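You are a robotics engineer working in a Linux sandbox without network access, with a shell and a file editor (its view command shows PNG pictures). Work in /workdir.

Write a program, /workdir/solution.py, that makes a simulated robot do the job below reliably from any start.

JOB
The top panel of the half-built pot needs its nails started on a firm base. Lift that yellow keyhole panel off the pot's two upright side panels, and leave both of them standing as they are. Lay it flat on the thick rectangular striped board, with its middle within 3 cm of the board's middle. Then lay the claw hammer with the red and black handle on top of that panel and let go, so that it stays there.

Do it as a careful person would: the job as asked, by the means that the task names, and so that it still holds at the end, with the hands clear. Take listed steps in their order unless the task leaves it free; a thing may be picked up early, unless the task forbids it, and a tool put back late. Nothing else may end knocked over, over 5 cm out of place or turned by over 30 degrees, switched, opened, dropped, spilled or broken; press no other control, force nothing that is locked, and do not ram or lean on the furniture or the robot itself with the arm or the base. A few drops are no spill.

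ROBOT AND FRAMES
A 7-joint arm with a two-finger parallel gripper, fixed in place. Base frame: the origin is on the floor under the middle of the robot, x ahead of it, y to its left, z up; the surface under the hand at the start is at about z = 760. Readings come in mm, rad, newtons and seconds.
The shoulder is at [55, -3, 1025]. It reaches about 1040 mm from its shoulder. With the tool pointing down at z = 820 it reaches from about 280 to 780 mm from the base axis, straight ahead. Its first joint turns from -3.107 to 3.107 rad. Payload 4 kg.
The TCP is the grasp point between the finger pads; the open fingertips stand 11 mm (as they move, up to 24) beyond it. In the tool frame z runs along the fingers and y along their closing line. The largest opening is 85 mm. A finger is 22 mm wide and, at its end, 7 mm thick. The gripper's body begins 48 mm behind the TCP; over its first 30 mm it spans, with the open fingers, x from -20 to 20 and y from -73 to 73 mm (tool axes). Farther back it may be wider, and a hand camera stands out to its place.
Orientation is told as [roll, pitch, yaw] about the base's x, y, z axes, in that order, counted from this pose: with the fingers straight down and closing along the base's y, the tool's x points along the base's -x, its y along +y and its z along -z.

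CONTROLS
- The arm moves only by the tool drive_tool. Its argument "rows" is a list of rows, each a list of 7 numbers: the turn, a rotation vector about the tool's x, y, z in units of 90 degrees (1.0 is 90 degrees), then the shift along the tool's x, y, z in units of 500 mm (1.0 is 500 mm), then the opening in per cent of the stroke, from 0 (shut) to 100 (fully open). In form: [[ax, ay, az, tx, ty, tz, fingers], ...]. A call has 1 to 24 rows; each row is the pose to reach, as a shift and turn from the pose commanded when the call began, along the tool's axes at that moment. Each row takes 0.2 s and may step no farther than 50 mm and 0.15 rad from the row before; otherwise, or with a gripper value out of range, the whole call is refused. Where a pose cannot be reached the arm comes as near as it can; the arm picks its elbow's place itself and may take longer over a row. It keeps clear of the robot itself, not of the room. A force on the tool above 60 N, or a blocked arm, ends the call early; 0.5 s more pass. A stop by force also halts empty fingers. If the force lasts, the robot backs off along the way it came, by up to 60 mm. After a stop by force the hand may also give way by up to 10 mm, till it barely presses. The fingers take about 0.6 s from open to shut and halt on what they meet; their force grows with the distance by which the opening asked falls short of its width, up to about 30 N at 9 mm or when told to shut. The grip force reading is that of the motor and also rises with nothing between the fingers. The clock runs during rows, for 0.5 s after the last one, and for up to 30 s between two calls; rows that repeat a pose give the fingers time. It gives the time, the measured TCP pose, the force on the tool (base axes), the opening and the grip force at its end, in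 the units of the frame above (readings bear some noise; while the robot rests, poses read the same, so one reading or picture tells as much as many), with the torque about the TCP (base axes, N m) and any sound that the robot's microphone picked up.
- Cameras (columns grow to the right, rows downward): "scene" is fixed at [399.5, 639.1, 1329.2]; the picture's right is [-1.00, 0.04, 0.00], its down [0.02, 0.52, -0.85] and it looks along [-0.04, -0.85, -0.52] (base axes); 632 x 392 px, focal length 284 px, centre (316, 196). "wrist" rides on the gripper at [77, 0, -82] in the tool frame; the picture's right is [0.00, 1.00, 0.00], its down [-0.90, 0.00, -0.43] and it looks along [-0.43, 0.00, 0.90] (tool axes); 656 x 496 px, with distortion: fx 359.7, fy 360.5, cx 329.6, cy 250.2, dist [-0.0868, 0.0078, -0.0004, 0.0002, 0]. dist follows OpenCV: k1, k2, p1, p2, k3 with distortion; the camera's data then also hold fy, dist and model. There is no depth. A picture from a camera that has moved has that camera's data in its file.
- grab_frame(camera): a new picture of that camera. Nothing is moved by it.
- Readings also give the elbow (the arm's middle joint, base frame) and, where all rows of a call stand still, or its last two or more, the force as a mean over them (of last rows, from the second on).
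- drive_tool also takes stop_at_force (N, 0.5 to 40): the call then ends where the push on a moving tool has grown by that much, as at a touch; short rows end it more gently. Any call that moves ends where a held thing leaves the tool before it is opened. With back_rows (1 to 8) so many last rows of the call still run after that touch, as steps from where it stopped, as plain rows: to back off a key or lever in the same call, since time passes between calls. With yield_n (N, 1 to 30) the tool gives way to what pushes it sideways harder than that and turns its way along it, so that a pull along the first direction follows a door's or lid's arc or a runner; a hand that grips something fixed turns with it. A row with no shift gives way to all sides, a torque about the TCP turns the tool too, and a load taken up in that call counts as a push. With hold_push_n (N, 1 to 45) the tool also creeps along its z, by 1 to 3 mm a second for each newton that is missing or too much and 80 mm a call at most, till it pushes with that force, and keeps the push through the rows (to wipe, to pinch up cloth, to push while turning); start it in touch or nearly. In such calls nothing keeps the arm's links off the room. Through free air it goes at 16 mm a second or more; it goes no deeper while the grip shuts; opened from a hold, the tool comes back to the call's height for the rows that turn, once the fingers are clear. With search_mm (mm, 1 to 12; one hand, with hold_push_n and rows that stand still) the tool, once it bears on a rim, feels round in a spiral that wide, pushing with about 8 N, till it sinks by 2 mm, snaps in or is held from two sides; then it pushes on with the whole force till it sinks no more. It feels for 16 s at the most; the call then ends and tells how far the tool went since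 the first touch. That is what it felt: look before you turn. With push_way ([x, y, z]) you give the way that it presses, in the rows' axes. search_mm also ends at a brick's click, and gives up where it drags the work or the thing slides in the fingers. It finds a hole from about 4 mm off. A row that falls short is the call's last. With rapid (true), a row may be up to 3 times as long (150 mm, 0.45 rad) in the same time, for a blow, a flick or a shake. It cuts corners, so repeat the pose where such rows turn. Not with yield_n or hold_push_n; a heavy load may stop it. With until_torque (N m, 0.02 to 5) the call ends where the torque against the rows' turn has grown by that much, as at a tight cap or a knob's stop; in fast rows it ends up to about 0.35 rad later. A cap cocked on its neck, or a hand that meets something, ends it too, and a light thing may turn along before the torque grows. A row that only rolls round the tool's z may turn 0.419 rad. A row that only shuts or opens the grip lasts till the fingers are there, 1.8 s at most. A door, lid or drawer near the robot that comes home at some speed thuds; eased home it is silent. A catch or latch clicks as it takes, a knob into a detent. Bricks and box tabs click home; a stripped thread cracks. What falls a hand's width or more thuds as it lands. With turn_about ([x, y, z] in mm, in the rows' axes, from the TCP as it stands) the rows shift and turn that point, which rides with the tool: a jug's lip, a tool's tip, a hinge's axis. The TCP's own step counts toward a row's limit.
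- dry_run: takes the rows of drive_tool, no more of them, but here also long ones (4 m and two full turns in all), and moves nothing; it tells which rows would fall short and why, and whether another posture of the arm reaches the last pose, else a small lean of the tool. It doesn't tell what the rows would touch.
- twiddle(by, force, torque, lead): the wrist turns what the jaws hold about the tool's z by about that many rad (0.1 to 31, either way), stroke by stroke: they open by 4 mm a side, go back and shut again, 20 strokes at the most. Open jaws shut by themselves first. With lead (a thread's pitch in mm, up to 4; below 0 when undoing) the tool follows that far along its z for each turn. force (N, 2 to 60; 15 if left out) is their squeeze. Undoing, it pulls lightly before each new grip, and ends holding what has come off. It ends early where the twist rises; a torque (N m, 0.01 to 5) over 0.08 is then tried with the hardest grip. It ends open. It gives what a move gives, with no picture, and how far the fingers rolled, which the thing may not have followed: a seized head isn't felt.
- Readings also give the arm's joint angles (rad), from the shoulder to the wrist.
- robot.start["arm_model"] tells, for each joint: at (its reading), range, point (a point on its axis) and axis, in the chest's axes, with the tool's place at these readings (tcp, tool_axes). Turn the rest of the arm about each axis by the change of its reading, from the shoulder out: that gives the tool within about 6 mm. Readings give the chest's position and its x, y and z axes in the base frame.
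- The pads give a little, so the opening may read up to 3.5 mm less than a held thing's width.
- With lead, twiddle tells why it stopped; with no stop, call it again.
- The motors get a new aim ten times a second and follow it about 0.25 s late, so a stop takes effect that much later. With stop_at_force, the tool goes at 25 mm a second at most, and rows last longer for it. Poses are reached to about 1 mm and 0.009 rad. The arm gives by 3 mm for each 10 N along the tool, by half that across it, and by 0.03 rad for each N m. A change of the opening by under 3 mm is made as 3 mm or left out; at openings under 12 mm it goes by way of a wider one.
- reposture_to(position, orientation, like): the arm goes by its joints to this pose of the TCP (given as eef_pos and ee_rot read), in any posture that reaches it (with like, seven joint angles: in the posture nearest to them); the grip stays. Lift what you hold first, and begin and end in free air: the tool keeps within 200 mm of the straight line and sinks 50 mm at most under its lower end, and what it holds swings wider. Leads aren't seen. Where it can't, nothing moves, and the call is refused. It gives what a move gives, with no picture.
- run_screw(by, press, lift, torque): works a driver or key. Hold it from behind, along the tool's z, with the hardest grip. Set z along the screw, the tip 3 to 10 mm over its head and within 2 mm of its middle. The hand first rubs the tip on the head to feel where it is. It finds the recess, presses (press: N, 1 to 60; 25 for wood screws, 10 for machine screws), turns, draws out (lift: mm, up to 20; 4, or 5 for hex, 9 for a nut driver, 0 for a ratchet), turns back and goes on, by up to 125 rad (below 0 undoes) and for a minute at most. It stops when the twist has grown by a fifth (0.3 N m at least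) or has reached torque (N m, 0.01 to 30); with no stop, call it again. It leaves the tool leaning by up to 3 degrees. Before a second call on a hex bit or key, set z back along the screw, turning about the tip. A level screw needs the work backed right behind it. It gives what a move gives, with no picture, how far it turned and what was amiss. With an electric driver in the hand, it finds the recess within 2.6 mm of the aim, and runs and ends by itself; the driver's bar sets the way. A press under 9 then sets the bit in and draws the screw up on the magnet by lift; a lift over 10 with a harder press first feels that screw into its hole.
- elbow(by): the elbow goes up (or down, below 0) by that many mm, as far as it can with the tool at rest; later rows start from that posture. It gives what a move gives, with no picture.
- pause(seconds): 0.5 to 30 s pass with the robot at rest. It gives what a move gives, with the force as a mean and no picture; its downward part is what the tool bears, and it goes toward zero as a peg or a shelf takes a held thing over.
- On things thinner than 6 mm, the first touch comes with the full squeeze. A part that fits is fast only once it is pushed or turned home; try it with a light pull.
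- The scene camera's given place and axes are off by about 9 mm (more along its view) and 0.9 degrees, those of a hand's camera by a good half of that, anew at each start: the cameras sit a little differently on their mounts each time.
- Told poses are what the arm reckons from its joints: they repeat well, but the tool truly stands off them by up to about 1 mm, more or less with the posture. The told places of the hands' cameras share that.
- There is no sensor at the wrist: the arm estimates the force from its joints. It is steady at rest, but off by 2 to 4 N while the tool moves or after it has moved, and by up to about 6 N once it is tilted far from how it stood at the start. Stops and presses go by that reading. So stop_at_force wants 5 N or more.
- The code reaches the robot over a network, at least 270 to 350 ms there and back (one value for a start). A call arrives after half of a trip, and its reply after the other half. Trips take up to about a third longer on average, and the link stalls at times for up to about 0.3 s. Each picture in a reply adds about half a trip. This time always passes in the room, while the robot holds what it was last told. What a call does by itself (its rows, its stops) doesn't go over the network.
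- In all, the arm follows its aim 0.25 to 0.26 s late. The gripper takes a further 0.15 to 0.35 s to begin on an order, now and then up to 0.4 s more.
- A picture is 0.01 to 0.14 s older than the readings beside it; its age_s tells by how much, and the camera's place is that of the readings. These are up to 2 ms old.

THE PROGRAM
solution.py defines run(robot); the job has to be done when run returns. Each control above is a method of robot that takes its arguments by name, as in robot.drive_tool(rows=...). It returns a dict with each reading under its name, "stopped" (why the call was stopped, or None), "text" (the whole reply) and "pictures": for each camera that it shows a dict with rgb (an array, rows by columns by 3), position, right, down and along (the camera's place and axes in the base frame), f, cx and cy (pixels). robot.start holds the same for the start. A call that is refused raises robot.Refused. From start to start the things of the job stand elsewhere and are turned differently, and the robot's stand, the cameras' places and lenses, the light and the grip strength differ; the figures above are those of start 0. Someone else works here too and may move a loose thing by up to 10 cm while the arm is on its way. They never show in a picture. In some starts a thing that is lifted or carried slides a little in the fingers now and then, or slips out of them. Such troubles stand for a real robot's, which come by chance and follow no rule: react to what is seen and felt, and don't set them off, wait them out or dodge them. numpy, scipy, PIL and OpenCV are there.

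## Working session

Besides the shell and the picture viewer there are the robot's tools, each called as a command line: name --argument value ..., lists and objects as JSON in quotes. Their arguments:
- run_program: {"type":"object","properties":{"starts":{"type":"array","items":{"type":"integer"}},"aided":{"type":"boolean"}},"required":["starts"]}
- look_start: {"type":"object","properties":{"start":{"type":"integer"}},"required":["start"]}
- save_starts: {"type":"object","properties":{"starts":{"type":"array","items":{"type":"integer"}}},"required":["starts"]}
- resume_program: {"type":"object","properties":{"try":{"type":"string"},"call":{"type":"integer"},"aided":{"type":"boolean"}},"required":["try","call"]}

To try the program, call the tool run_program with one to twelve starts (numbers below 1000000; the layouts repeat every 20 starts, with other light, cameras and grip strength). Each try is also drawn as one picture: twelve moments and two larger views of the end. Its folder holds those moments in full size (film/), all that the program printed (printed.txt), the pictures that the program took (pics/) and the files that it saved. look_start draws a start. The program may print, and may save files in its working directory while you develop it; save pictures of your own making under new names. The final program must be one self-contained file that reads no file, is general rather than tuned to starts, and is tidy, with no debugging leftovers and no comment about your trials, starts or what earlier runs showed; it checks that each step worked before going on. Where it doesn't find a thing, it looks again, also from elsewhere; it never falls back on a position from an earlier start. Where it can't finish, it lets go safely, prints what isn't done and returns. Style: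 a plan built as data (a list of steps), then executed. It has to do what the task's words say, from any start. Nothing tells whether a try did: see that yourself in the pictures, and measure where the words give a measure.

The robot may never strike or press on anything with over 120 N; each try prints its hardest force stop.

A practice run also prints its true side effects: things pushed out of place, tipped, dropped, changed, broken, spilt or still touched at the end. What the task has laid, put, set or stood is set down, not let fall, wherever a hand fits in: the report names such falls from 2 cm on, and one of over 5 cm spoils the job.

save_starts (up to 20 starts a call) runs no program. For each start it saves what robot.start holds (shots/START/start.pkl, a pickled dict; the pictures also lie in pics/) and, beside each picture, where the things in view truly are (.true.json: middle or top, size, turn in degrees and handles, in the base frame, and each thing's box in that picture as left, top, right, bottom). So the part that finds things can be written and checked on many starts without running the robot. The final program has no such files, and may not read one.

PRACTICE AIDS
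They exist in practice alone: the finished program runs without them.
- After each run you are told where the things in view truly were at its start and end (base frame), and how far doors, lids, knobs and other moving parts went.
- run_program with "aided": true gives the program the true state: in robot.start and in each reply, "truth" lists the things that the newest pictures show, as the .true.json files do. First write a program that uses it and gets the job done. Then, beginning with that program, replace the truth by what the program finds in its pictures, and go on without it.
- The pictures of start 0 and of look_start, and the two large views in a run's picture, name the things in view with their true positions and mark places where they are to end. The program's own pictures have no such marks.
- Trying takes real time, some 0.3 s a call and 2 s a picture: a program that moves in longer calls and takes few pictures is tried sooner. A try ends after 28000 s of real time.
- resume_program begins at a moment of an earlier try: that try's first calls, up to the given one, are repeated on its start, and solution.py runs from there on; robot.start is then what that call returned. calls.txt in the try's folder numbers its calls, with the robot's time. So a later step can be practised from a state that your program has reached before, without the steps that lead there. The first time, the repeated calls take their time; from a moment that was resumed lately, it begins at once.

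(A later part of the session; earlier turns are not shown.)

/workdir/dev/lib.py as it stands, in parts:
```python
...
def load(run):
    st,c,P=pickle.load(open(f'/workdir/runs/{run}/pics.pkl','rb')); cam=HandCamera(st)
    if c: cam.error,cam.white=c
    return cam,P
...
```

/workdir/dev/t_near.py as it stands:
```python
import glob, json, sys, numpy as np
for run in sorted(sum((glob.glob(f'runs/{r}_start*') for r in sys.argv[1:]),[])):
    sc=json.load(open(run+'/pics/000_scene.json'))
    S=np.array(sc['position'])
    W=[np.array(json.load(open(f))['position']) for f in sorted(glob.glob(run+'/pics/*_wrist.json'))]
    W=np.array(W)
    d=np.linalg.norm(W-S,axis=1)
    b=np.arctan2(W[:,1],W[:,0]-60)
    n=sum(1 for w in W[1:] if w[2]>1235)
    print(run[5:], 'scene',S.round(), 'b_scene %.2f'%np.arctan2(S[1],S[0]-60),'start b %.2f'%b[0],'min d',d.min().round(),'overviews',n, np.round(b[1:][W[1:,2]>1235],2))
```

run_program --starts '[220,221,222,223,224,225,226,227,228,229]' --aided false

```text
start 220: the program ran to its end; ended at 170 s after 71 calls; force stops 0; side effects: none; picture: runs/018_start220/film.png
truly, at the start (base frame, mm): drilled keyhole panel middle [812.0, -177.0, 836.0], turned 38.0 degrees; scrap board middle [468.0, 134.0, 772.0], turned -94.0 degrees; claw hammer middle [593.0, -238.0, 773.0], turned -123.0 degrees; plain panel middle [841.0, -146.0, 798.0], turned 123.0 degrees; plain panel middle [776.0, -197.0, 798.0], turned 133.0 degrees; wooden pot middle [572.0, 303.0, 841.0], turned -88.0 degrees; wooden pot middle [673.0, 318.0, 842.0], turned -89.0 degrees; drilled keyhole panel middle [821.0, 111.0, 799.0], turned -118.0 degrees; wooden pot middle [664.0, 422.0, 841.0], turned -88.0 degrees; drilled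 keyhole panel middle [843.0, 138.0, 793.0], turned -109.0 degrees; wooden pot middle [810.0, 314.0, 841.0], turned -86.0 degrees; rubber mat middle [828.0, 6.0, 761.0], turned -90.0 degrees; drilled keyhole panel middle [845.0, 183.0, 781.0], turned -77.0 degrees; drilled keyhole panel middle [864.0, 139.0, 783.0], turned -111.0 degrees
truly, at the end (base frame, mm): drilled keyhole panel middle [469.0, 133.0, 790.0], turned 86.0 degrees; scrap board middle [468.0, 134.0, 772.0], turned -94.0 degrees; claw hammer middle [480.0, 125.0, 807.0], turned -5.0 degrees; plain panel middle [841.0, -146.0, 798.0], turned 123.0 degrees; plain panel middle [776.0, -197.0, 798.0], turned 133.0 degrees; clear tub middle [748.0, -328.0, 789.0], turned -121.0 degrees; nail middle [722.0, -291.0, 763.0], turned -3.0 degrees; nail middle [762.0, -299.0, 763.0], turned -32.0 degrees; nail middle [700.0, -315.0, 763.0], turned -15.0 degrees; nail middle [781.0, -321.0, 763.0], turned -13.0 degrees; nail middle [788.0, -320.0, 763.0], turned -55.0 degrees; nail middle [697.0, -323.0, 763.0], turned -22.0 degrees; nail middle [691.0, -329.0, 763.0], turned -28.0 degrees; nail middle [750.0, -340.0, 763.0], turned -50.0 degrees; nail middle [725.0, -347.0, 763.0], turned -34.0 degrees; rubber mat middle [828.0, 6.0, 761.0], turned -90.0 degrees
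truly, parts that move: drill trigger slides from 0 (shut) to 8 (open) mm: -0 at the start, -0 to -0 on the way, -0 at the end
Done: the panel lies on the board, the hammer on the panel, and the side panels stand.

start 221: the program ran to its end; ended at 178 s after 75 calls; force stops 0; side effects: none; picture: runs/018_start221/film.png
truly, at the start (base frame, mm): drilled keyhole panel middle [812.0, -227.0, 836.0], turned 38.0 degrees; scrap board middle [510.0, -35.0, 772.0], turned 22.0 degrees; claw hammer middle [593.0, -288.0, 773.0], turned -123.0 degrees; plain panel middle [841.0, -196.0, 798.0], turned 123.0 degrees; plain panel middle [776.0, -247.0, 798.0], turned 133.0 degrees; drill trigger middle [399.0, -529.0, 785.0], slid to -0.0 (shut 0.0, open 8.0); electric drill middle [410.0, -522.0, 784.0], turned -8.0 degrees; drill chuck middle [500.0, -594.0, 791.0], turned to -0.0 degrees (shut 0.0, open 360.0)
truly, at the end (base frame, mm): drilled keyhole panel middle [510.0, -34.0, 790.0], turned -158.0 degrees; scrap board middle [510.0, -35.0, 772.0], turned 22.0 degrees; claw hammer middle [508.0, -47.0, 807.0], turned -69.0 degrees; plain panel middle [841.0, -196.0, 798.0], turned 123.0 degrees; plain panel middle [776.0, -247.0, 798.0], turned 133.0 degrees; clear tub middle [748.0, -378.0, 789.0], turned -121.0 degrees; nail middle [722.0, -341.0, 763.0], turned -3.0 degrees; nail middle [762.0, -349.0, 763.0], turned -32.0 degrees; nail middle [700.0, -365.0, 763.0], turned -15.0 degrees; nail middle [781.0, -371.0, 763.0], turned -13.0 degrees; nail middle [697.0, -373.0, 763.0], turned -22.0 degrees; nail middle [788.0, -370.0, 763.0], turned -55.0 degrees; nail middle [691.0, -379.0, 763.0], turned -28.0 degrees; nail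 middle [750.0, -390.0, 763.0], turned -50.0 degrees; rubber mat middle [828.0, -44.0, 761.0], turned -90.0 degrees; nail middle [725.0, -397.0, 763.0], turned -34.0 degrees
truly, parts that move: drill trigger slides from 0 (shut) to 8 (open) mm: -0 at the start, -0 to -0 on the way, -0 at the end; drill chuck turns from 0 (shut) to 360 (open) degrees: -0 at the start, -0 to -0 on the way, -0 at the end
Done: the panel lies on the board, the hammer on the panel, and the side panels stand.

start 222: the program ran to its end; ended at 176 s after 73 calls; force stops 0; side effects: none; picture: runs/018_start222/film.png
truly, at the start (base frame, mm): drilled keyhole panel middle [812.0, -177.0, 836.0], turned 38.0 degrees; scrap board middle [455.0, 35.0, 772.0], turned 114.0 degrees; claw hammer middle [593.0, -238.0, 773.0], turned -123.0 degrees; plain panel middle [841.0, -146.0, 798.0], turned 123.0 degrees; plain panel middle [776.0, -197.0, 798.0], turned 133.0 degrees; clear tub middle [748.0, -328.0, 789.0], turned -121.0 degrees; drill trigger middle [399.0, -479.0, 785.0], slid to -0.0 (shut 0.0, open 8.0); nail middle [750.0, -340.0, 763.0], turned -50.0 degrees; electric drill middle [410.0, -472.0, 784.0], turned -8.0 degrees; drill chuck middle [500.0, -544.0, 791.0], turned to -0.0 degrees (shut 0.0, open 360.0); nail jug middle [772.0, -497.0, 822.0], turned 11.0 degrees
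truly, at the end (base frame, mm): drilled keyhole panel middle [456.0, 36.0, 790.0], turned 114.0 degrees; scrap board middle [455.0, 35.0, 772.0], turned 114.0 degrees; claw hammer middle [471.0, 33.0, 807.0], turned 23.0 degrees; plain panel middle [841.0, -146.0, 798.0], turned 123.0 degrees; plain panel middle [776.0, -197.0, 798.0], turned 133.0 degrees; clear tub middle [748.0, -328.0, 789.0], turned -121.0 degrees; nail middle [722.0, -291.0, 763.0], turned -3.0 degrees; nail middle [762.0, -299.0, 763.0], turned -32.0 degrees; nail middle [700.0, -315.0, 763.0], turned -15.0 degrees; nail middle [781.0, -321.0, 763.0], turned -13.0 degrees; nail middle [788.0, -320.0, 763.0], turned -55.0 degrees; nail middle [697.0, -323.0, 763.0], turned -22.0 degrees; nail middle [691.0, -329.0, 763.0], turned -28.0 degrees; nail middle [750.0, -340.0, 763.0], turned -50.0 degrees; nail middle [725.0, -347.0, 763.0], turned -34.0 degrees; rubber mat middle [828.0, 6.0, 761.0], turned -90.0 degrees
truly, parts that move: drill trigger slides from 0 (shut) to 8 (open) mm: -0 at the start, -0 to -0 on the way, -0 at the end; drill chuck turns from 0 (shut) to 360 (open) degrees: -0 at the start, -0 to -0 on the way, -0 at the end
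Done: the panel lies on the board, the hammer on the panel, and the side panels stand.

start 223: the program ran to its end; ended at 178 s after 74 calls; force stops 0; side effects: none; picture: runs/018_start223/film.png
truly, at the start (base frame, mm): drilled keyhole panel middle [862.0, -127.0, 836.0], turned 38.0 degrees; scrap board middle [579.0, 54.0, 772.0], turned 163.0 degrees; claw hammer middle [643.0, -188.0, 773.0], turned -123.0 degrees; plain panel middle [891.0, -96.0, 798.0], turned 123.0 degrees; plain panel middle [826.0, -147.0, 798.0], turned 133.0 degrees; wooden pot middle [622.0, 353.0, 841.0], turned -88.0 degrees
truly, at the end (base frame, mm): drilled keyhole panel middle [579.0, 51.0, 790.0], turned 164.0 degrees; scrap board middle [579.0, 54.0, 772.0], turned 163.0 degrees; claw hammer middle [568.0, 39.0, 807.0], turned -107.0 degrees; plain panel middle [891.0, -96.0, 798.0], turned 123.0 degrees; plain panel middle [826.0, -147.0, 798.0], turned 133.0 degrees; clear tub middle [798.0, -278.0, 789.0], turned -121.0 degrees; nail middle [772.0, -241.0, 763.0], turned -3.0 degrees; nail middle [812.0, -249.0, 763.0], turned -32.0 degrees; nail middle [750.0, -265.0, 763.0], turned -15.0 degrees; nail middle [747.0, -273.0, 763.0], turned -22.0 degrees; nail middle [741.0, -279.0, 763.0], turned -28.0 degrees; nail middle [831.0, -271.0, 763.0], turned -13.0 degrees; nail middle [838.0, -270.0, 763.0], turned -55.0 degrees; nail middle [800.0, -290.0, 763.0], turned -50.0 degrees; nail middle [775.0, -297.0, 763.0], turned -34.0 degrees; nail middle [818.0, -311.0, 763.0], turned -20.0 degrees
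truly, parts that move: tool drawer slides from 0 (shut) to 300 (open) mm: 0 at the start, 0 to 0 on the way, 0 at the end; drill trigger slides from 0 (shut) to 8 (open) mm: -0 at the start, -0 to -0 on the way, -0 at the end; drill chuck turns from 0 (shut) to 360 (open) degrees: -0 at the start, -0 to -0 on the way, -0 at the end
Done: the panel lies on the board, the hammer on the panel, and the side panels stand.

start 224: the program ran to its end; ended at 168 s after 72 calls; force stops 0; side effects: none; picture: runs/018_start224/film.png
truly, at the start (base frame, mm): drilled keyhole panel middle [862.0, 23.0, 836.0], turned 38.0 degrees; scrap board middle [569.0, 188.0, 772.0], turned -70.0 degrees; claw hammer middle [643.0, -38.0, 773.0], turned -123.0 degrees; plain panel middle [891.0, 54.0, 798.0], turned 123.0 degrees; plain panel middle [826.0, 3.0, 798.0], turned 133.0 degrees; drill trigger middle [449.0, -279.0, 785.0], slid to -0.0 (shut 0.0, open 8.0); electric drill middle [460.0, -272.0, 784.0], turned -8.0 degrees; drill chuck middle [550.0, -344.0, 791.0], turned to -0.0 degrees (shut 0.0, open 360.0); clear tub middle [798.0, -128.0, 789.0], turned -121.0 degrees
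truly, at the end (base frame, mm): drilled keyhole panel middle [569.0, 188.0, 790.0], turned 110.0 degrees; scrap board middle [569.0, 188.0, 772.0], turned -70.0 degrees; claw hammer middle [583.0, 185.0, 807.0], turned 19.0 degrees; plain panel middle [891.0, 54.0, 798.0], turned 123.0 degrees; plain panel middle [826.0, 3.0, 798.0], turned 133.0 degrees; clear tub middle [798.0, -128.0, 789.0], turned -121.0 degrees; nail middle [772.0, -91.0, 763.0], turned -3.0 degrees; nail middle [812.0, -98.0, 763.0], turned -32.0 degrees; nail middle [750.0, -115.0, 763.0], turned -15.0 degrees; nail middle [747.0, -123.0, 763.0], turned -22.0 degrees; nail middle [831.0, -121.0, 763.0], turned -13.0 degrees; nail middle [838.0, -120.0, 763.0], turned -55.0 degrees; nail middle [742.0, -129.0, 763.0], turned -28.0 degrees; nail middle [800.0, -140.0, 763.0], turned -50.0 degrees; nail middle [775.0, -147.0, 763.0], turned -34.0 degrees; nail middle [818.0, -161.0, 763.0], turned -20.0 degrees
truly, parts that move: drill trigger slides from 0 (shut) to 8 (open) mm: -0 at the start, -0 to -0 on the way, -0 at the end; drill chuck turns from 0 (shut) to 360 (open) degrees: -0 at the start, -0 to -0 on the way, -0 at the end
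Done: the panel lies on the board, the hammer on the panel, and the side panels stand.

start 225: the program ran to its end; ended at 179 s after 78 calls; force stops 0; side effects: none; picture: runs/018_start225/film.png
truly, at the start (base frame, mm): drilled keyhole panel middle [812.0, -177.0, 836.0], turned 38.0 degrees; scrap board middle [448.0, 100.0, 772.0], turned 104.0 degrees; claw hammer middle [593.0, -238.0, 773.0], turned -123.0 degrees; plain panel middle [841.0, -146.0, 798.0], turned 123.0 degrees; plain panel middle [776.0, -197.0, 798.0], turned 133.0 degrees; wooden pot middle [572.0, 303.0, 841.0], turned -88.0 degrees; wooden pot middle [673.0, 318.0, 842.0], turned -89.0 degrees; wooden pot middle [664.0, 422.0, 841.0], turned -88.0 degrees
truly, at the end (base frame, mm): drilled keyhole panel middle [447.0, 98.0, 790.0], turned 104.0 degrees; scrap board middle [448.0, 100.0, 772.0], turned 104.0 degrees; claw hammer middle [460.0, 96.0, 807.0], turned 15.0 degrees; plain panel middle [841.0, -146.0, 798.0], turned 123.0 degrees; plain panel middle [776.0, -197.0, 798.0], turned 133.0 degrees; clear tub middle [748.0, -328.0, 789.0], turned -121.0 degrees; nail middle [722.0, -291.0, 763.0], turned -3.0 degrees; nail middle [762.0, -299.0, 763.0], turned -32.0 degrees; nail middle [700.0, -315.0, 763.0], turned -15.0 degrees; nail middle [697.0, -323.0, 763.0], turned -22.0 degrees; nail middle [781.0, -321.0, 763.0], turned -13.0 degrees; nail middle [788.0, -320.0, 763.0], turned -55.0 degrees; nail middle [691.0, -329.0, 763.0], turned -28.0 degrees; nail middle [750.0, -340.0, 763.0], turned -50.0 degrees; nail middle [725.0, -347.0, 763.0], turned -34.0 degrees; rubber mat middle [828.0, 6.0, 761.0], turned -90.0 degrees
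truly, parts that move: drill trigger slides from 0 (shut) to 8 (open) mm: -0 at the start, -0 to -0 on the way, -0 at the end; drill chuck turns from 0 (shut) to 360 (open) degrees: -0 at the start, -0 to -0 on the way, -0 at the end
Done: the panel lies on the board, the hammer on the panel, and the side panels stand.

start 226: the program ran to its end; ended at 172 s after 75 calls; force stops 0; side effects: none; picture: runs/018_start226/film.png
truly, at the start (base frame, mm): drilled keyhole panel middle [862.0, -227.0, 836.0], turned 38.0 degrees; scrap board middle [598.0, -106.0, 772.0], turned 91.0 degrees; claw hammer middle [643.0, -288.0, 773.0], turned -123.0 degrees; plain panel middle [891.0, -196.0, 798.0], turned 123.0 degrees; plain panel middle [826.0, -247.0, 798.0], turned 133.0 degrees
truly, at the end (base frame, mm): drilled keyhole panel middle [598.0, -108.0, 790.0], turned 92.0 degrees; scrap board middle [598.0, -106.0, 772.0], turned 91.0 degrees; claw hammer middle [610.0, -115.0, 807.0], turned 1.0 degrees; plain panel middle [891.0, -196.0, 798.0], turned 123.0 degrees; plain panel middle [826.0, -247.0, 798.0], turned 133.0 degrees; nail middle [772.0, -341.0, 763.0], turned -3.0 degrees; clear tub middle [798.0, -378.0, 789.0], turned -121.0 degrees; nail middle [812.0, -349.0, 763.0], turned -32.0 degrees; nail middle [750.0, -365.0, 763.0], turned -15.0 degrees; nail middle [747.0, -373.0, 763.0], turned -22.0 degrees; nail middle [741.0, -379.0, 763.0], turned -28.0 degrees; nail middle [831.0, -371.0, 763.0], turned -13.0 degrees; nail middle [838.0, -370.0, 763.0], turned -55.0 degrees; rubber mat middle [878.0, -44.0, 761.0], turned -90.0 degrees; nail middle [800.0, -390.0, 763.0], turned -50.0 degrees; nail middle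 [775.0, -397.0, 763.0], turned -34.0 degrees
truly, parts that move: drill trigger slides from 0 (shut) to 8 (open) mm: -0 at the start, -0 to -0 on the way, -0 at the end; drill chuck turns from 0 (shut) to 360 (open) degrees: -0 at the start, -0 to -0 on the way, -0 at the end
Done: the panel lies on the board, the hammer on the panel, and the side panels stand.

start 227: the program ran to its end; ended at 174 s after 75 calls; force stops 0; side effects: none; picture: runs/018_start227/film.png
truly, at the start (base frame, mm): drilled keyhole panel middle [862.0, -277.0, 836.0], turned 38.0 degrees; scrap board middle [568.0, 45.0, 772.0], turned 72.0 degrees; claw hammer middle [643.0, -338.0, 773.0], turned -123.0 degrees; plain panel middle [891.0, -246.0, 798.0], turned 123.0 degrees; plain panel middle [826.0, -297.0, 798.0], turned 133.0 degrees; drill trigger middle [449.0, -579.0, 785.0], slid to -0.0 (shut 0.0, open 8.0); electric drill middle [460.0, -572.0, 784.0], turned -8.0 degrees
truly, at the end (base frame, mm): drilled keyhole panel middle [569.0, 45.0, 790.0], turned 72.0 degrees; scrap board middle [568.0, 45.0, 772.0], turned 72.0 degrees; claw hammer middle [581.0, 33.0, 807.0], turned -20.0 degrees; plain panel middle [891.0, -246.0, 798.0], turned 123.0 degrees; plain panel middle [826.0, -297.0, 798.0], turned 133.0 degrees; clear tub middle [798.0, -428.0, 789.0], turned -121.0 degrees
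truly, parts that move: drill trigger slides from 0 (shut) to 8 (open) mm: -0 at the start, -0 to -0 on the way, -0 at the end; drill chuck turns from 0 (shut) to 360 (open) degrees: -0 at the start, -0 to -0 on the way, -0 at the end
Done: the panel lies on the board, the hammer on the panel, and the side panels stand.

start 228: the program ran to its end; ended at 178 s after 72 calls; force stops 0; side effects: none; picture: runs/018_start228/film.png
truly, at the start (base frame, mm): drilled keyhole panel middle [812.0, -327.0, 836.0], turned 38.0 degrees; scrap board middle [501.0, -171.0, 772.0], turned 115.0 degrees; claw hammer middle [593.0, -388.0, 773.0], turned -123.0 degrees; plain panel middle [841.0, -296.0, 798.0], turned 123.0 degrees; plain panel middle [776.0, -347.0, 798.0], turned 133.0 degrees; clear tub middle [748.0, -478.0, 789.0], turned -121.0 degrees; drill trigger middle [399.0, -629.0, 785.0], slid to -0.0 (shut 0.0, open 8.0)
truly, at the end (base frame, mm): drilled keyhole panel middle [502.0, -171.0, 790.0], turned 115.0 degrees; scrap board middle [501.0, -171.0, 772.0], turned 115.0 degrees; claw hammer middle [487.0, -168.0, 807.0], turned -157.0 degrees; plain panel middle [841.0, -296.0, 798.0], turned 123.0 degrees; plain panel middle [776.0, -347.0, 798.0], turned 133.0 degrees; nail middle [722.0, -441.0, 763.0], turned -3.0 degrees; clear tub middle [748.0, -478.0, 789.0], turned -121.0 degrees; nail middle [762.0, -449.0, 763.0], turned -32.0 degrees; nail middle [700.0, -465.0, 763.0], turned -15.0 degrees; rubber mat middle [828.0, -144.0, 761.0], turned -90.0 degrees; nail middle [697.0, -473.0, 763.0], turned -22.0 degrees; nail middle [691.0, -479.0, 763.0], turned -28.0 degrees; nail middle [781.0, -471.0, 763.0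], turned -13.0 degrees; nail middle [788.0, -470.0, 763.0], turned -55.0 degrees; nail middle [750.0, -490.0, 763.0], turned -50.0 degrees; nail middle [725.0, -497.0, 763.0], turned -34.0 degrees
truly, parts that move: drill trigger slides from 0 (shut) to 8 (open) mm: -0 at the start, -0 to -0 on the way, -0 at the end; drill chuck turns from 0 (shut) to 360 (open) degrees: -0 at the start, -0 to -0 on the way, -0 at the end
Done: the panel lies on the board, the hammer on the panel, and the side panels stand.

start 229: the program ran to its end; ended at 175 s after 74 calls; force stops 0; side effects: none; picture: runs/018_start229/film.png
truly, at the start (base frame, mm): drilled keyhole panel middle [862.0, -127.0, 836.0], turned 38.0 degrees; scrap board middle [485.0, 16.0, 772.0], turned 80.0 degrees; claw hammer middle [643.0, -188.0, 773.0], turned -123.0 degrees; plain panel middle [891.0, -96.0, 798.0], turned 123.0 degrees; plain panel middle [826.0, -147.0, 798.0], turned 133.0 degrees; wooden pot middle [622.0, 353.0, 841.0], turned -88.0 degrees; wooden pot middle [723.0, 368.0, 842.0], turned -89.0 degrees; wooden pot middle [714.0, 472.0, 841.0], turned -88.0 degrees
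truly, at the end (base frame, mm): drilled keyhole panel middle [485.0, 15.0, 790.0], turned 110.0 degrees; scrap board middle [485.0, 16.0, 772.0], turned 80.0 degrees; claw hammer middle [501.0, 12.0, 807.0], turned 19.0 degrees; plain panel middle [891.0, -96.0, 798.0], turned 123.0 degrees; plain panel middle [826.0, -147.0, 798.0], turned 133.0 degrees; clear tub middle [798.0, -278.0, 789.0], turned -121.0 degrees; nail middle [772.0, -241.0, 763.0], turned -3.0 degrees; nail middle [812.0, -249.0, 763.0], turned -32.0 degrees; nail middle [750.0, -265.0, 763.0], turned -15.0 degrees; nail middle [747.0, -273.0, 763.0], turned -22.0 degrees; nail middle [741.0, -279.0, 763.0], turned -28.0 degrees; nail middle [831.0, -271.0, 763.0], turned -13.0 degrees; nail middle [838.0, -270.0, 763.0], turned -55.0 degrees; nail middle [800.0, -290.0, 763.0], turned -50.0 degrees; nail middle [775.0, -297.0, 763.0], turned -34.0 degrees; nail middle [818.0, -311.0, 763.0], turned -20.0 degrees
truly, parts that move: drill trigger slides from 0 (shut) to 8 (open) mm: -0 at the start, -0 to -0 on the way, -0 at the end; drill chuck turns from 0 (shut) to 360 (open) degrees: -0 at the start, -0 to -0 on the way, -0 at the end
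Done: the panel lies on the board, the hammer on the panel, and the side panels stand.
```

run_program --starts '[230,231,232,233,234,235,236,237,238,239]' --aided false

```text
start 230: the program ran to its end; ended at 189 s after 77 calls; force stops 0; side effects: none; picture: runs/019_start230/film.png
truly, at the start (base frame, mm): drilled keyhole panel middle [862.0, -327.0, 836.0], turned 38.0 degrees; scrap board middle [532.0, -119.0, 772.0], turned 116.0 degrees; claw hammer middle [643.0, -388.0, 773.0], turned -123.0 degrees; plain panel middle [891.0, -296.0, 798.0], turned 123.0 degrees; plain panel middle [826.0, -347.0, 798.0], turned 133.0 degrees; wooden pot middle [622.0, 153.0, 841.0], turned -88.0 degrees; wooden pot middle [723.0, 168.0, 842.0], turned -89.0 degrees; wooden pot middle [714.0, 272.0, 841.0], turned -88.0 degrees; wooden pot middle [715.0, 375.0, 841.0], turned 2.0 degrees
truly, at the end (base frame, mm): drilled keyhole panel middle [533.0, -119.0, 790.0], turned 117.0 degrees; scrap board middle [532.0, -119.0, 772.0], turned 116.0 degrees; claw hammer middle [548.0, -121.0, 807.0], turned 25.0 degrees; plain panel middle [891.0, -296.0, 798.0], turned 123.0 degrees; plain panel middle [826.0, -347.0, 798.0], turned 133.0 degrees; nail middle [772.0, -441.0, 763.0], turned -3.0 degrees; clear tub middle [798.0, -478.0, 789.0], turned -121.0 degrees; nail middle [812.0, -449.0, 763.0], turned -32.0 degrees; nail middle [750.0, -465.0, 763.0], turned -15.0 degrees; rubber mat middle [878.0, -144.0, 761.0], turned -90.0 degrees; nail middle [747.0, -473.0, 763.0], turned -22.0 degrees; nail middle [741.0, -479.0, 763.0], turned -28.0 degrees; nail middle [831.0, -471.0, 763.0], turned -13.0 degrees; nail middle [838.0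, -470.0, 763.0], turned -55.0 degrees; nail middle [800.0, -490.0, 763.0], turned -50.0 degrees; nail middle [775.0, -497.0, 763.0], turned -34.0 degrees
truly, parts that move: drill trigger slides from 0 (shut) to 8 (open) mm: -0 at the start, -0 to -0 on the way, -0 at the end; drill chuck turns from 0 (shut) to 360 (open) degrees: -0 at the start, -0 to -0 on the way, -0 at the end
Done: the panel lies on the board, the hammer on the panel, and the side panels stand.

start 231: the program ran to its end; ended at 178 s after 77 calls; force stops 0; side effects: none; picture: runs/019_start231/film.png
truly, at the start (base frame, mm): drilled keyhole panel middle [812.0, -227.0, 836.0], turned 38.0 degrees; scrap board middle [546.0, 84.0, 772.0], turned -79.0 degrees; claw hammer middle [593.0, -288.0, 773.0], turned -123.0 degrees; plain panel middle [841.0, -196.0, 798.0], turned 123.0 degrees; plain panel middle [776.0, -247.0, 798.0], turned 133.0 degrees; wooden pot middle [572.0, 253.0, 841.0], turned -88.0 degrees; wooden pot middle [673.0, 268.0, 842.0], turned -89.0 degrees; wooden pot middle [664.0, 372.0, 841.0], turned -88.0 degrees
truly, at the end (base frame, mm): drilled keyhole panel middle [547.0, 85.0, 790.0], turned 102.0 degrees; scrap board middle [546.0, 84.0, 772.0], turned -79.0 degrees; claw hammer middle [559.0, 79.0, 807.0], turned 10.0 degrees; plain panel middle [841.0, -196.0, 798.0], turned 123.0 degrees; plain panel middle [776.0, -247.0, 798.0], turned 133.0 degrees; clear tub middle [748.0, -378.0, 789.0], turned -121.0 degrees; nail jug middle [772.0, -546.0, 822.0], turned 11.0 degrees
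truly, parts that move: drill trigger slides from 0 (shut) to 8 (open) mm: -0 at the start, -0 to -0 on the way, -0 at the end
Done: the panel lies on the board, the hammer on the panel, and the side panels stand.

start 232: the program ran to its end; ended at 245 s after 105 calls; force stops 0; side effects: none; picture: runs/019_start232/film.png
truly, at the start (base frame, mm): drilled keyhole panel middle [379.0, -841.0, 836.0], turned -7.0 degrees; scrap board middle [280.0, -440.0, 772.0], turned -60.0 degrees; claw hammer middle [180.0, -729.0, 773.0], turned -168.0 degrees; plain panel middle [421.0, -839.0, 798.0], turned 78.0 degrees; plain panel middle [339.0, -829.0, 798.0], turned 88.0 degrees; drill trigger middle [-127.0, -762.0, 785.0], slid to -0.0 (shut 0.0, open 8.0)
truly, at the end (base frame, mm): drilled keyhole panel middle [280.0, -440.0, 790.0], turned 121.0 degrees; scrap board middle [280.0, -440.0, 772.0], turned -60.0 degrees; claw hammer middle [268.0, -440.0, 807.0], turned -151.0 degrees; plain panel middle [421.0, -839.0, 798.0], turned 78.0 degrees; plain panel middle [339.0, -829.0, 798.0], turned 88.0 degrees; nail middle [234.0, -858.0, 763.0], turned -48.0 degrees; clear tub middle [226.0, -902.0, 789.0], turned -166.0 degrees; rubber mat middle [520.0, -722.0, 761.0], turned -135.0 degrees; nail middle [202.0, -859.0, 763.0], turned -60.0 degrees; nail middle [257.0, -891.0, 763.0], turned -77.0 degrees; nail middle [194.0, -863.0, 763.0], turned -67.0 degrees; nail middle [186.0, -863.0, 763.0], turned -73.0 degrees; drilled keyhole panel middle [588.0, -643.0, 799.0], turned -163.0 degrees; nail middle [255.0, -921.0, 763.0], turned -58.0 degrees; nail middle [261.0, -925.0, 763.0], turned -100.0 degrees; nail middle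 [219.0, -912.0, 763.0], turned -95.0 degrees
truly, parts that move: drill trigger slides from 0 (shut) to 8 (open) mm: -0 at the start, -0 to -0 on the way, -0 at the end; drill chuck turns from 0 (shut) to 360 (open) degrees: -0 at the start, -0 to -0 on the way, -0 at the end
lay the panel on the board: it slipped out of the fingers
Done: the panel lies on the board, the hammer on the panel, and the side panels stand.

start 233: the program ran to its end; ended at 175 s after 71 calls; force stops 0; side effects: none; picture: runs/019_start233/film.png
truly, at the start (base frame, mm): drilled keyhole panel middle [812.0, 273.0, 836.0], turned 38.0 degrees; scrap board middle [533.0, 449.0, 772.0], turned 153.0 degrees; claw hammer middle [593.0, 212.0, 773.0], turned -123.0 degrees; plain panel middle [841.0, 304.0, 798.0], turned 123.0 degrees; plain panel middle [776.0, 253.0, 798.0], turned 133.0 degrees
truly, at the end (base frame, mm): drilled keyhole panel middle [534.0, 450.0, 790.0], turned 154.0 degrees; scrap board middle [533.0, 449.0, 772.0], turned 153.0 degrees; claw hammer middle [522.0, 446.0, 807.0], turned -118.0 degrees; plain panel middle [841.0, 304.0, 798.0], turned 123.0 degrees; plain panel middle [776.0, 253.0, 798.0], turned 133.0 degrees; clear tub middle [748.0, 122.0, 789.0], turned -121.0 degrees; nail middle [722.0, 159.0, 763.0], turned -3.0 degrees; nail middle [762.0, 151.0, 763.0], turned -32.0 degrees; nail middle [700.0, 135.0, 763.0], turned -15.0 degrees; nail middle [697.0, 127.0, 763.0], turned -22.0 degrees; nail middle [692.0, 121.0, 763.0], turned -28.0 degrees; nail middle [781.0, 129.0, 763.0], turned -13.0 degrees; nail middle [750.0, 110.0, 763.0], turned -50.0 degrees; nail middle [788.0, 130.0, 763.0], turned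 -55.0 degrees; nail middle [725.0, 103.0, 763.0], turned -34.0 degrees; nail middle [768.0, 89.0, 763.0], turned -20.0 degrees
truly, parts that move: drill trigger slides from 0 (shut) to 8 (open) mm: -0 at the start, -0 to -0 on the way, -0 at the end; drill chuck turns from 0 (shut) to 360 (open) degrees: -0 at the start, -0 to -0 on the way, -0 at the end; pliers handle turns from 0 (shut) to 30 (open) degrees: 0 at the start, 0 to 0 on the way, 0 at the end
Done: the panel lies on the board, the hammer on the panel, and the side panels stand.

start 234: the program ran to its end; ended at 184 s after 78 calls; force stops 0; side effects: none; picture: runs/019_start234/film.png
truly, at the start (base frame, mm): drilled keyhole panel middle [812.0, -327.0, 836.0], turned 38.0 degrees; scrap board middle [468.0, -35.0, 772.0], turned -91.0 degrees; claw hammer middle [593.0, -388.0, 773.0], turned -123.0 degrees; plain panel middle [841.0, -296.0, 798.0], turned 123.0 degrees; plain panel middle [776.0, -347.0, 798.0], turned 133.0 degrees; wooden pot middle [572.0, 153.0, 841.0], turned -88.0 degrees; wooden pot middle [673.0, 168.0, 842.0], turned -89.0 degrees; wooden pot middle [664.0, 272.0, 841.0], turned -88.0 degrees; wooden pot middle [665.0, 375.0, 841.0], turned 2.0 degrees; wooden pot middle [787.0, 281.0, 842.0], turned -85.0 degrees; wooden pot middle [810.0, 164.0, 841.0], turned -86.0 degrees; wooden pot middle [653.0, 483.0, 841.0], turned -83.0 degrees; wooden pot middle [769.0, 386.0, 841.0], turned -88.0 degrees
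truly, at the end (base frame, mm): drilled keyhole panel middle [468.0, -35.0, 790.0], turned 104.0 degrees; scrap board middle [468.0, -35.0, 772.0], turned -91.0 degrees; claw hammer middle [481.0, -39.0, 807.0], turned 12.0 degrees; plain panel middle [841.0, -296.0, 798.0], turned 123.0 degrees; plain panel middle [776.0, -347.0, 798.0], turned 133.0 degrees; nail middle [722.0, -441.0, 763.0], turned -3.0 degrees; clear tub middle [748.0, -478.0, 789.0], turned -121.0 degrees; nail middle [762.0, -449.0, 763.0], turned -32.0 degrees; nail middle [700.0, -465.0, 763.0], turned -15.0 degrees; rubber mat middle [828.0, -144.0, 761.0], turned -90.0 degrees; nail middle [697.0, -473.0, 763.0], turned -22.0 degrees; nail middle [691.0, -479.0, 763.0], turned -28.0 degrees; nail middle [781.0, -471.0, 763.0], turned -13.0 degrees; nail middle [788.0, -470.0, 763.0], turned -55.0 degrees; nail middle [750.0, -490.0, 763.0], turned -50.0 degrees; nail middle [725.0, -497.0, 763.0], turned -34.0 degrees
truly, parts that move: drill trigger slides from 0 (shut) to 8 (open) mm: -0 at the start, -0 to -0 on the way, -0 at the end
Done: the panel lies on the board, the hammer on the panel, and the side panels stand.

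start 235: the program ran to its end; ended at 184 s after 76 calls; force stops 0; side effects: none; picture: runs/019_start235/film.png
truly, at the start (base frame, mm): drilled keyhole panel middle [812.0, -177.0, 836.0], turned 38.0 degrees; scrap board middle [540.0, 22.0, 772.0], turned 27.0 degrees; claw hammer middle [593.0, -238.0, 773.0], turned -123.0 degrees; plain panel middle [841.0, -146.0, 798.0], turned 123.0 degrees; plain panel middle [776.0, -197.0, 798.0], turned 133.0 degrees; drill trigger middle [399.0, -479.0, 785.0], slid to -0.0 (shut 0.0, open 8.0); electric drill middle [410.0, -472.0, 784.0], turned -8.0 degrees
truly, at the end (base frame, mm): drilled keyhole panel middle [539.0, 22.0, 790.0], turned -153.0 degrees; scrap board middle [540.0, 22.0, 772.0], turned 27.0 degrees; claw hammer middle [537.0, 7.0, 807.0], turned -65.0 degrees; plain panel middle [841.0, -146.0, 798.0], turned 123.0 degrees; plain panel middle [776.0, -197.0, 798.0], turned 133.0 degrees; clear tub middle [748.0, -328.0, 789.0], turned -121.0 degrees; nail middle [722.0, -291.0, 763.0], turned -3.0 degrees; nail middle [762.0, -298.0, 763.0], turned -32.0 degrees; nail middle [700.0, -315.0, 763.0], turned -15.0 degrees; nail middle [781.0, -321.0, 763.0], turned -13.0 degrees; nail middle [788.0, -320.0, 763.0], turned -55.0 degrees; nail middle [697.0, -323.0, 763.0], turned -22.0 degrees; nail middle [692.0, -329.0, 763.0], turned -28.0 degrees; rubber mat middle [828.0, 7.0, 761.0], turned -90.0 degrees; nail middle [750.0, -340.0, 763.0], turned -50.0 degrees; nail middle [725.0, -347.0, 763.0], turned -34.0 degrees
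truly, parts that move: drill trigger slides from 0 (shut) to 8 (open) mm: -0 at the start, -0 to -0 on the way, -0 at the end; drill chuck turns from 0 (shut) to 360 (open) degrees: -0 at the start, -0 to -0 on the way, -0 at the end; pliers handle turns from 0 (shut) to 30 (open) degrees: 0 at the start, 0 to 0 on the way, 0 at the end
Done: the panel lies on the board, the hammer on the panel, and the side panels stand.

start 236: the program ran to its end; ended at 177 s after 74 calls; force stops 0; side effects: none; picture: runs/019_start236/film.png
truly, at the start (base frame, mm): drilled keyhole panel middle [862.0, -77.0, 836.0], turned 38.0 degrees; scrap board middle [599.0, 107.0, 772.0], turned -162.0 degrees; claw hammer middle [643.0, -138.0, 773.0], turned -123.0 degrees; plain panel middle [891.0, -46.0, 798.0], turned 123.0 degrees; plain panel middle [826.0, -97.0, 798.0], turned 133.0 degrees
truly, at the end (base frame, mm): drilled keyhole panel middle [598.0, 108.0, 790.0], turned -163.0 degrees; scrap board middle [599.0, 107.0, 772.0], turned -162.0 degrees; claw hammer middle [595.0, 94.0, 807.0], turned -74.0 degrees; plain panel middle [891.0, -46.0, 798.0], turned 123.0 degrees; plain panel middle [826.0, -97.0, 798.0], turned 133.0 degrees; clear tub middle [798.0, -228.0, 789.0], turned -121.0 degrees; nail middle [772.0, -191.0, 763.0], turned -3.0 degrees; nail middle [812.0, -198.0, 763.0], turned -32.0 degrees; nail middle [750.0, -215.0, 763.0], turned -15.0 degrees; nail middle [747.0, -223.0, 763.0], turned -22.0 degrees; nail middle [742.0, -229.0, 763.0], turned -28.0 degrees; nail middle [831.0, -221.0, 763.0], turned -13.0 degrees; nail middle [838.0, -220.0, 763.0], turned -55.0 degrees; nail middle [800.0, -240.0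, 763.0], turned -50.0 degrees; nail middle [775.0, -247.0, 763.0], turned -34.0 degrees; nail middle [818.0, -261.0, 763.0], turned -20.0 degrees
truly, parts that move: drill trigger slides from 0 (shut) to 8 (open) mm: -0 at the start, -0 to -0 on the way, -0 at the end; drill chuck turns from 0 (shut) to 360 (open) degrees: -0 at the start, -0 to -0 on the way, -0 at the end
Done: the panel lies on the board, the hammer on the panel, and the side panels stand.

start 237: the program ran to its end; ended at 171 s after 72 calls; force stops 0; side effects: none; picture: runs/019_start237/film.png
truly, at the start (base frame, mm): drilled keyhole panel middle [862.0, -277.0, 836.0], turned 38.0 degrees; scrap board middle [578.0, -27.0, 772.0], turned 81.0 degrees; claw hammer middle [643.0, -338.0, 773.0], turned -123.0 degrees; plain panel middle [891.0, -246.0, 798.0], turned 123.0 degrees; plain panel middle [826.0, -297.0, 798.0], turned 133.0 degrees; drill trigger middle [449.0, -579.0, 785.0], slid to -0.0 (shut 0.0, open 8.0); electric drill middle [460.0, -572.0, 784.0], turned -8.0 degrees
truly, at the end (base frame, mm): drilled keyhole panel middle [578.0, -27.0, 790.0], turned 81.0 degrees; scrap board middle [578.0, -27.0, 772.0], turned 81.0 degrees; claw hammer middle [586.0, -37.0, 807.0], turned -11.0 degrees; plain panel middle [891.0, -246.0, 798.0], turned 123.0 degrees; plain panel middle [826.0, -297.0, 798.0], turned 133.0 degrees; nail middle [772.0, -391.0, 763.0], turned -3.0 degrees; clear tub middle [798.0, -428.0, 789.0], turned -121.0 degrees; nail middle [812.0, -398.0, 763.0], turned -32.0 degrees; nail middle [750.0, -415.0, 763.0], turned -15.0 degrees; nail middle [747.0, -423.0, 763.0], turned -22.0 degrees; nail middle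 [742.0, -429.0, 763.0], turned -28.0 degrees; rubber mat middle [878.0, -93.0, 761.0], turned -90.0 degrees; nail middle [831.0, -421.0, 763.0], turned -13.0 degrees; nail middle [838.0, -420.0, 763.0], turned -55.0 degrees; nail middle [800.0, -440.0, 763.0], turned -50.0 degrees; nail middle [775.0, -447.0, 763.0], turned -34.0 degrees
truly, parts that move: drill trigger slides from 0 (shut) to 8 (open) mm: -0 at the start, -0 to -0 on the way, -0 at the end
Done: the panel lies on the board, the hammer on the panel, and the side panels stand.

start 238: the program ran to its end; ended at 203 s after 82 calls; force stops 0; side effects: none; picture: runs/019_start238/film.png
truly, at the start (base frame, mm): drilled keyhole panel middle [862.0, -177.0, 836.0], turned 38.0 degrees; scrap board middle [560.0, 51.0, 772.0], turned 11.0 degrees; claw hammer middle [643.0, -238.0, 773.0], turned -123.0 degrees; plain panel middle [891.0, -146.0, 798.0], turned 123.0 degrees; plain panel middle [826.0, -197.0, 798.0], turned 133.0 degrees; drill trigger middle [449.0, -479.0, 785.0], slid to -0.0 (shut 0.0, open 8.0); electric drill middle [460.0, -472.0, 784.0], turned -8.0 degrees; drill chuck middle [550.0, -544.0, 791.0], turned to -0.0 degrees (shut 0.0, open 360.0)
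truly, at the end (base frame, mm): drilled keyhole panel middle [560.0, 52.0, 790.0], turned -169.0 degrees; scrap board middle [560.0, 51.0, 772.0], turned 11.0 degrees; claw hammer middle [554.0, 37.0, 807.0], turned -80.0 degrees; plain panel middle [891.0, -146.0, 798.0], turned 123.0 degrees; plain panel middle [826.0, -197.0, 798.0], turned 133.0 degrees; nail middle [772.0, -291.0, 763.0], turned -3.0 degrees; clear tub middle [798.0, -328.0, 789.0], turned -121.0 degrees; nail middle [812.0, -299.0, 763.0], turned -32.0 degrees; nail middle [750.0, -315.0, 763.0], turned -15.0 degrees; nail middle [747.0, -323.0, 763.0], turned -22.0 degrees; nail middle [741.0, -329.0, 763.0], turned -28.0 degrees; nail middle [831.0, -321.0, 763.0], turned -13.0 degrees; nail middle [838.0, -320.0, 763.0], turned -55.0 degrees; nail middle [800.0, -340.0, 763.0], turned -50.0 degrees; nail middle [775.0, -347.0, 763.0], turned -34.0 degrees; rubber mat middle [878.0, 6.0, 761.0], turned -90.0 degrees
truly, parts that move: drill trigger slides from 0 (shut) to 8 (open) mm: -0 at the start, -0 to -0 on the way, -0 at the end; drill chuck turns from 0 (shut) to 360 (open) degrees: -0 at the start, -0 to -0 on the way, -0 at the end; tool drawer slides from 0 (shut) to 300 (open) mm: 0 at the start, 0 to 0 on the way, 0 at the end
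Done: the panel lies on the board, the hammer on the panel, and the side panels stand.

start 239: the program ran to its end; ended at 166 s after 71 calls; force stops 0; side effects: none; picture: runs/019_start239/film.png
truly, at the start (base frame, mm): drilled keyhole panel middle [626.0, -593.0, 836.0], turned -7.0 degrees; scrap board middle [651.0, -198.0, 772.0], turned 36.0 degrees; claw hammer middle [427.0, -482.0, 773.0], turned -168.0 degrees; plain panel middle [668.0, -592.0, 798.0], turned 78.0 degrees; plain panel middle [586.0, -582.0, 798.0], turned 88.0 degrees; drill trigger middle [121.0, -514.0, 785.0], slid to -0.0 (shut 0.0, open 8.0); electric drill middle [133.0, -517.0, 784.0], turned -53.0 degrees; drill chuck middle [146.0, -632.0, 791.0], turned to -0.0 degrees (shut 0.0, open 360.0); nail drawer middle [124.0, -520.0, 636.0], slid to 0.0 (shut 0.0, open 300.0); pliers handle middle [96.0, -716.0, 767.0], turned to 0.0 degrees (shut 0.0, open 30.0); pliers middle [109.0, -745.0, 768.0], turned -1.0 degrees; clear tub middle [474.0, -655.0, 789.0], turned -166.0 degrees; nail jug middle [372.0, -791.0, 822.0], turned -34.0 degrees
truly, at the end (base frame, mm): drilled keyhole panel middle [651.0, -199.0, 790.0], turned 36.0 degrees; scrap board middle [651.0, -198.0, 772.0], turned 36.0 degrees; claw hammer middle [650.0, -213.0, 807.0], turned -55.0 degrees; plain panel middle [668.0, -592.0, 798.0], turned 78.0 degrees; plain panel middle [586.0, -582.0, 798.0], turned 88.0 degrees; clear tub middle [474.0, -655.0, 789.0], turned -166.0 degrees; nail middle [482.0, -610.0, 763.0], turned -48.0 degrees; nail middle [449.0, -611.0, 763.0], turned -60.0 degrees; nail middle [505.0, -644.0, 763.0], turned -77.0 degrees; nail middle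 [441.0, -616.0, 763.0], turned -67.0 degrees; nail middle [433.0, -616.0, 763.0], turned -73.0 degrees; nail middle [502.0, -673.0, 763.0], turned -58.0 degrees; nail middle [508.0, -678.0, 763.0], turned -100.0 degrees; nail middle [467.0, -664.0, 763.0], turned -95.0 degrees; nail middle [444.0, -652.0, 763.0], turned -79.0 degrees; nail middle [464.0, -692.0, 763.0], turned -65.0 degrees
truly, parts that move: drill trigger slides from 0 (shut) to 8 (open) mm: -0 at the start, -0 to -0 on the way, -0 at the end; drill chuck turns from 0 (shut) to 360 (open) degrees: -0 at the start, -0 to -0 on the way, -0 at the end; nail drawer slides from 0 (shut) to 300 (open) mm: 0 at the start, 0 to 0 on the way, 0 at the end; pliers handle turns from 0 (shut) to 30 (open) degrees: 0 at the start, 0 to 0 on the way, 0 at the end; tool drawer slides from 0 (shut) to 300 (open) mm: 0 at the start, 0 to 0 on the way, 0 at the end
Done: the panel lies on the board, the hammer on the panel, and the side panels stand.
```

View /workdir/runs/019_start232/film.png

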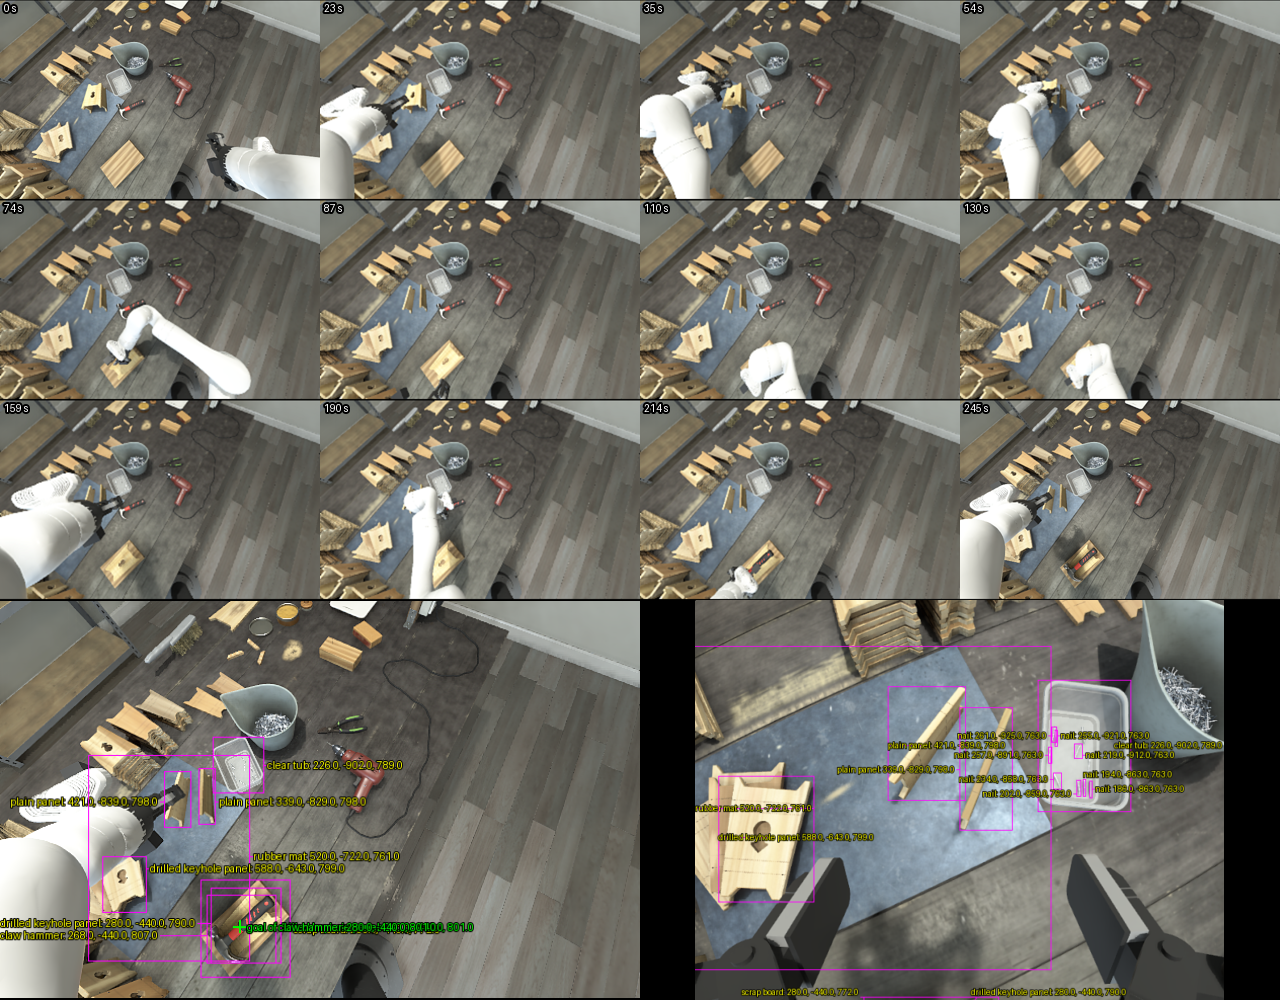

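```bash
cd /workdir && python3 dev/t_near.py 018 019; cat > dev/rawpics.py <<'EOF'
import sys,glob,cv2,numpy as np,json
run=sys.argv[1]; a,b=int(sys.argv[2]),int(sys.argv[3])
ims=[]
for f in sorted(glob.glob(f'/workdir/runs/{run}/pics/*_wrist.png'))[a:b]:
    im=cv2.imread(f); pos=json.load(open(f[:-3]+'json'))['position']
    cv2.putText(im,f.split('/')[-1][:3]+' '+str([round(x) for x in pos]),(5,24),0,0.8,(255,255,255),2)
    ims.append(cv2.resize(im,None,fx=0.55,fy=0.55,interpolation=cv2.INTER_AREA))
while len(ims)%4: ims.append(ims[0]*0)
cv2.imwrite(sys.argv[4],np.vstack([np.hstack(ims[i:i+4]) for i in range(0,len(ims),4)]))
EOF
python3 dev/rawpics.py 019_start232 5 17 /tmp/a232.png; python3 dev/rawpics.py 019_start238 0 12 /tmp/a238.png; sed -n 20,60p runs/019_start232/calls.txt | tr '\n' ';'
```

```text
018_start220 scene [ 401.  642. 1486.] b_scene 1.08 start b 0.25 min d 602.0 overviews 2 [0.21 0.21]
018_start221 scene [ 228.  493. 1328.] b_scene 1.24 start b -1.32 min d 608.0 overviews 2 [-0.54 -0.54]
018_start222 scene [  51.  490. 1488.] b_scene 1.59 start b -0.50 min d 717.0 overviews 2 [-0.42 -0.42]
018_start223 scene [  57.  492. 1328.] b_scene 1.58 start b 0.37 min d 504.0 overviews 2 [0.3 0.3]
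018_start224 scene [  56.  491. 1329.] b_scene 1.58 start b -0.06 min d 603.0 overviews 2 [-0.04 -0.05]
018_start225 scene [ 405.  642. 1327.] b_scene 1.08 start b 0.62 min d 405.0 overviews 4 [ 0.51  0.51 -0.09 -0.09]
018_start226 scene [ 409.  644. 1329.] b_scene 1.07 start b -0.53 min d 783.0 overviews 2 [-0.43 -0.43]
018_start227 scene [ 400. -644. 1485.] b_scene -1.08 start b -1.24 min d 420.0 overviews 3 [-0.47 -0.47 -0.56]
018_start228 scene [ 229.  494. 1328.] b_scene 1.24 start b -0.73 min d 712.0 overviews 2 [-0.62 -0.02]
018_start229 scene [ 405.  643. 1326.] b_scene 1.08 start b 0.86 min d 458.0 overviews 2 [0.12 0.12]
019_start230 scene [ 226. -496. 1485.] b_scene -1.25 start b 0.29 min d 486.0 overviews 4 [ 0.23  0.24 -0.36 -0.36]
019_start231 scene [ 228. -493. 1328.] b_scene -1.24 start b 0.34 min d 455.0 overviews 5 [ 0.28  0.27 -0.32 -0.32 -0.45]
019_start232 scene [  49. -504. 1484.] b_scene -1.59 start b -2.11 min d 249.0 overviews 4 [-0.76 -0.76 -1.35 -1.35]
019_start233 scene [ 218.  644. 1485.] b_scene 1.33 start b 1.18 min d 488.0 overviews 2 [0.41 0.41]
019_start234 scene [ 222. -493. 1486.] b_scene -1.25 start b 0.49 min d 556.0 overviews 4 [ 0.4  0.4 -0.2 -0.2]
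019_start235 scene [ 402.  638. 1331.] b_scene 1.08 start b -0.61 min d 641.0 overviews 3 [-0.5  -0.5   0.11]
019_start236 scene [  61.  495. 1332.] b_scene 1.57 start b -0.09 min d 631.0 overviews 2 [-0.08 -0.08]
019_start237 scene [ 397. -494. 1325.] b_scene -0.97 start b -1.23 min d 287.0 overviews 2 [-0.46 -0.46]
019_start238 scene [  54.  490. 1489.] b_scene 1.58 start b -0.65 min d 738.0 overviews 2 [-0.55 -0.55]
019_start239 scene [ 401.  635. 1325.] b_scene 1.08 start b -1.43 min d 863.0 overviews 2 [-0.65 -0.65]
20 50.3 s drive_tool;21 52.5 s drive_tool;22 53.9 s drive_tool;23 59.6 s drive_tool;24 62.8 s drive_tool;25 66.9 s drive_tool;26 67.2 s grab_frame;27 69.5 s drive_tool;28 71.8 s drive_tool;29 74.3 s drive_tool;30 76.9 s drive_tool;31 79.1 s drive_tool;32 80.5 s drive_tool;33 81.7 s reposture_to;34 87.3 s drive_tool;35 89.4 s drive_tool;36 89.7 s grab_frame;37 94.7 s reposture_to;38 95.9 s drive_tool;39 96.2 s grab_frame;40 98.6 s drive_tool;41 104.4 s drive_tool;42 105.8 s drive_tool;43 110.5 s drive_tool;44 110.8 s grab_frame;45 113.9 s drive_tool;46 114.2 s grab_frame;47 116.1 s drive_tool;48 119.2 s drive_tool;49 121.1 s drive_tool;50 123.3 s drive_tool;51 125.3 s drive_tool;52 129.5 s drive_tool;53 129.8 s grab_frame;54 132.1 s drive_tool;55 135.1 s drive_tool;56 136.9 s drive_tool;57 139.3 s drive_tool;58 142.1 s drive_tool;59 143.9 s drive_tool;60 149.6 s drive_tool;
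```

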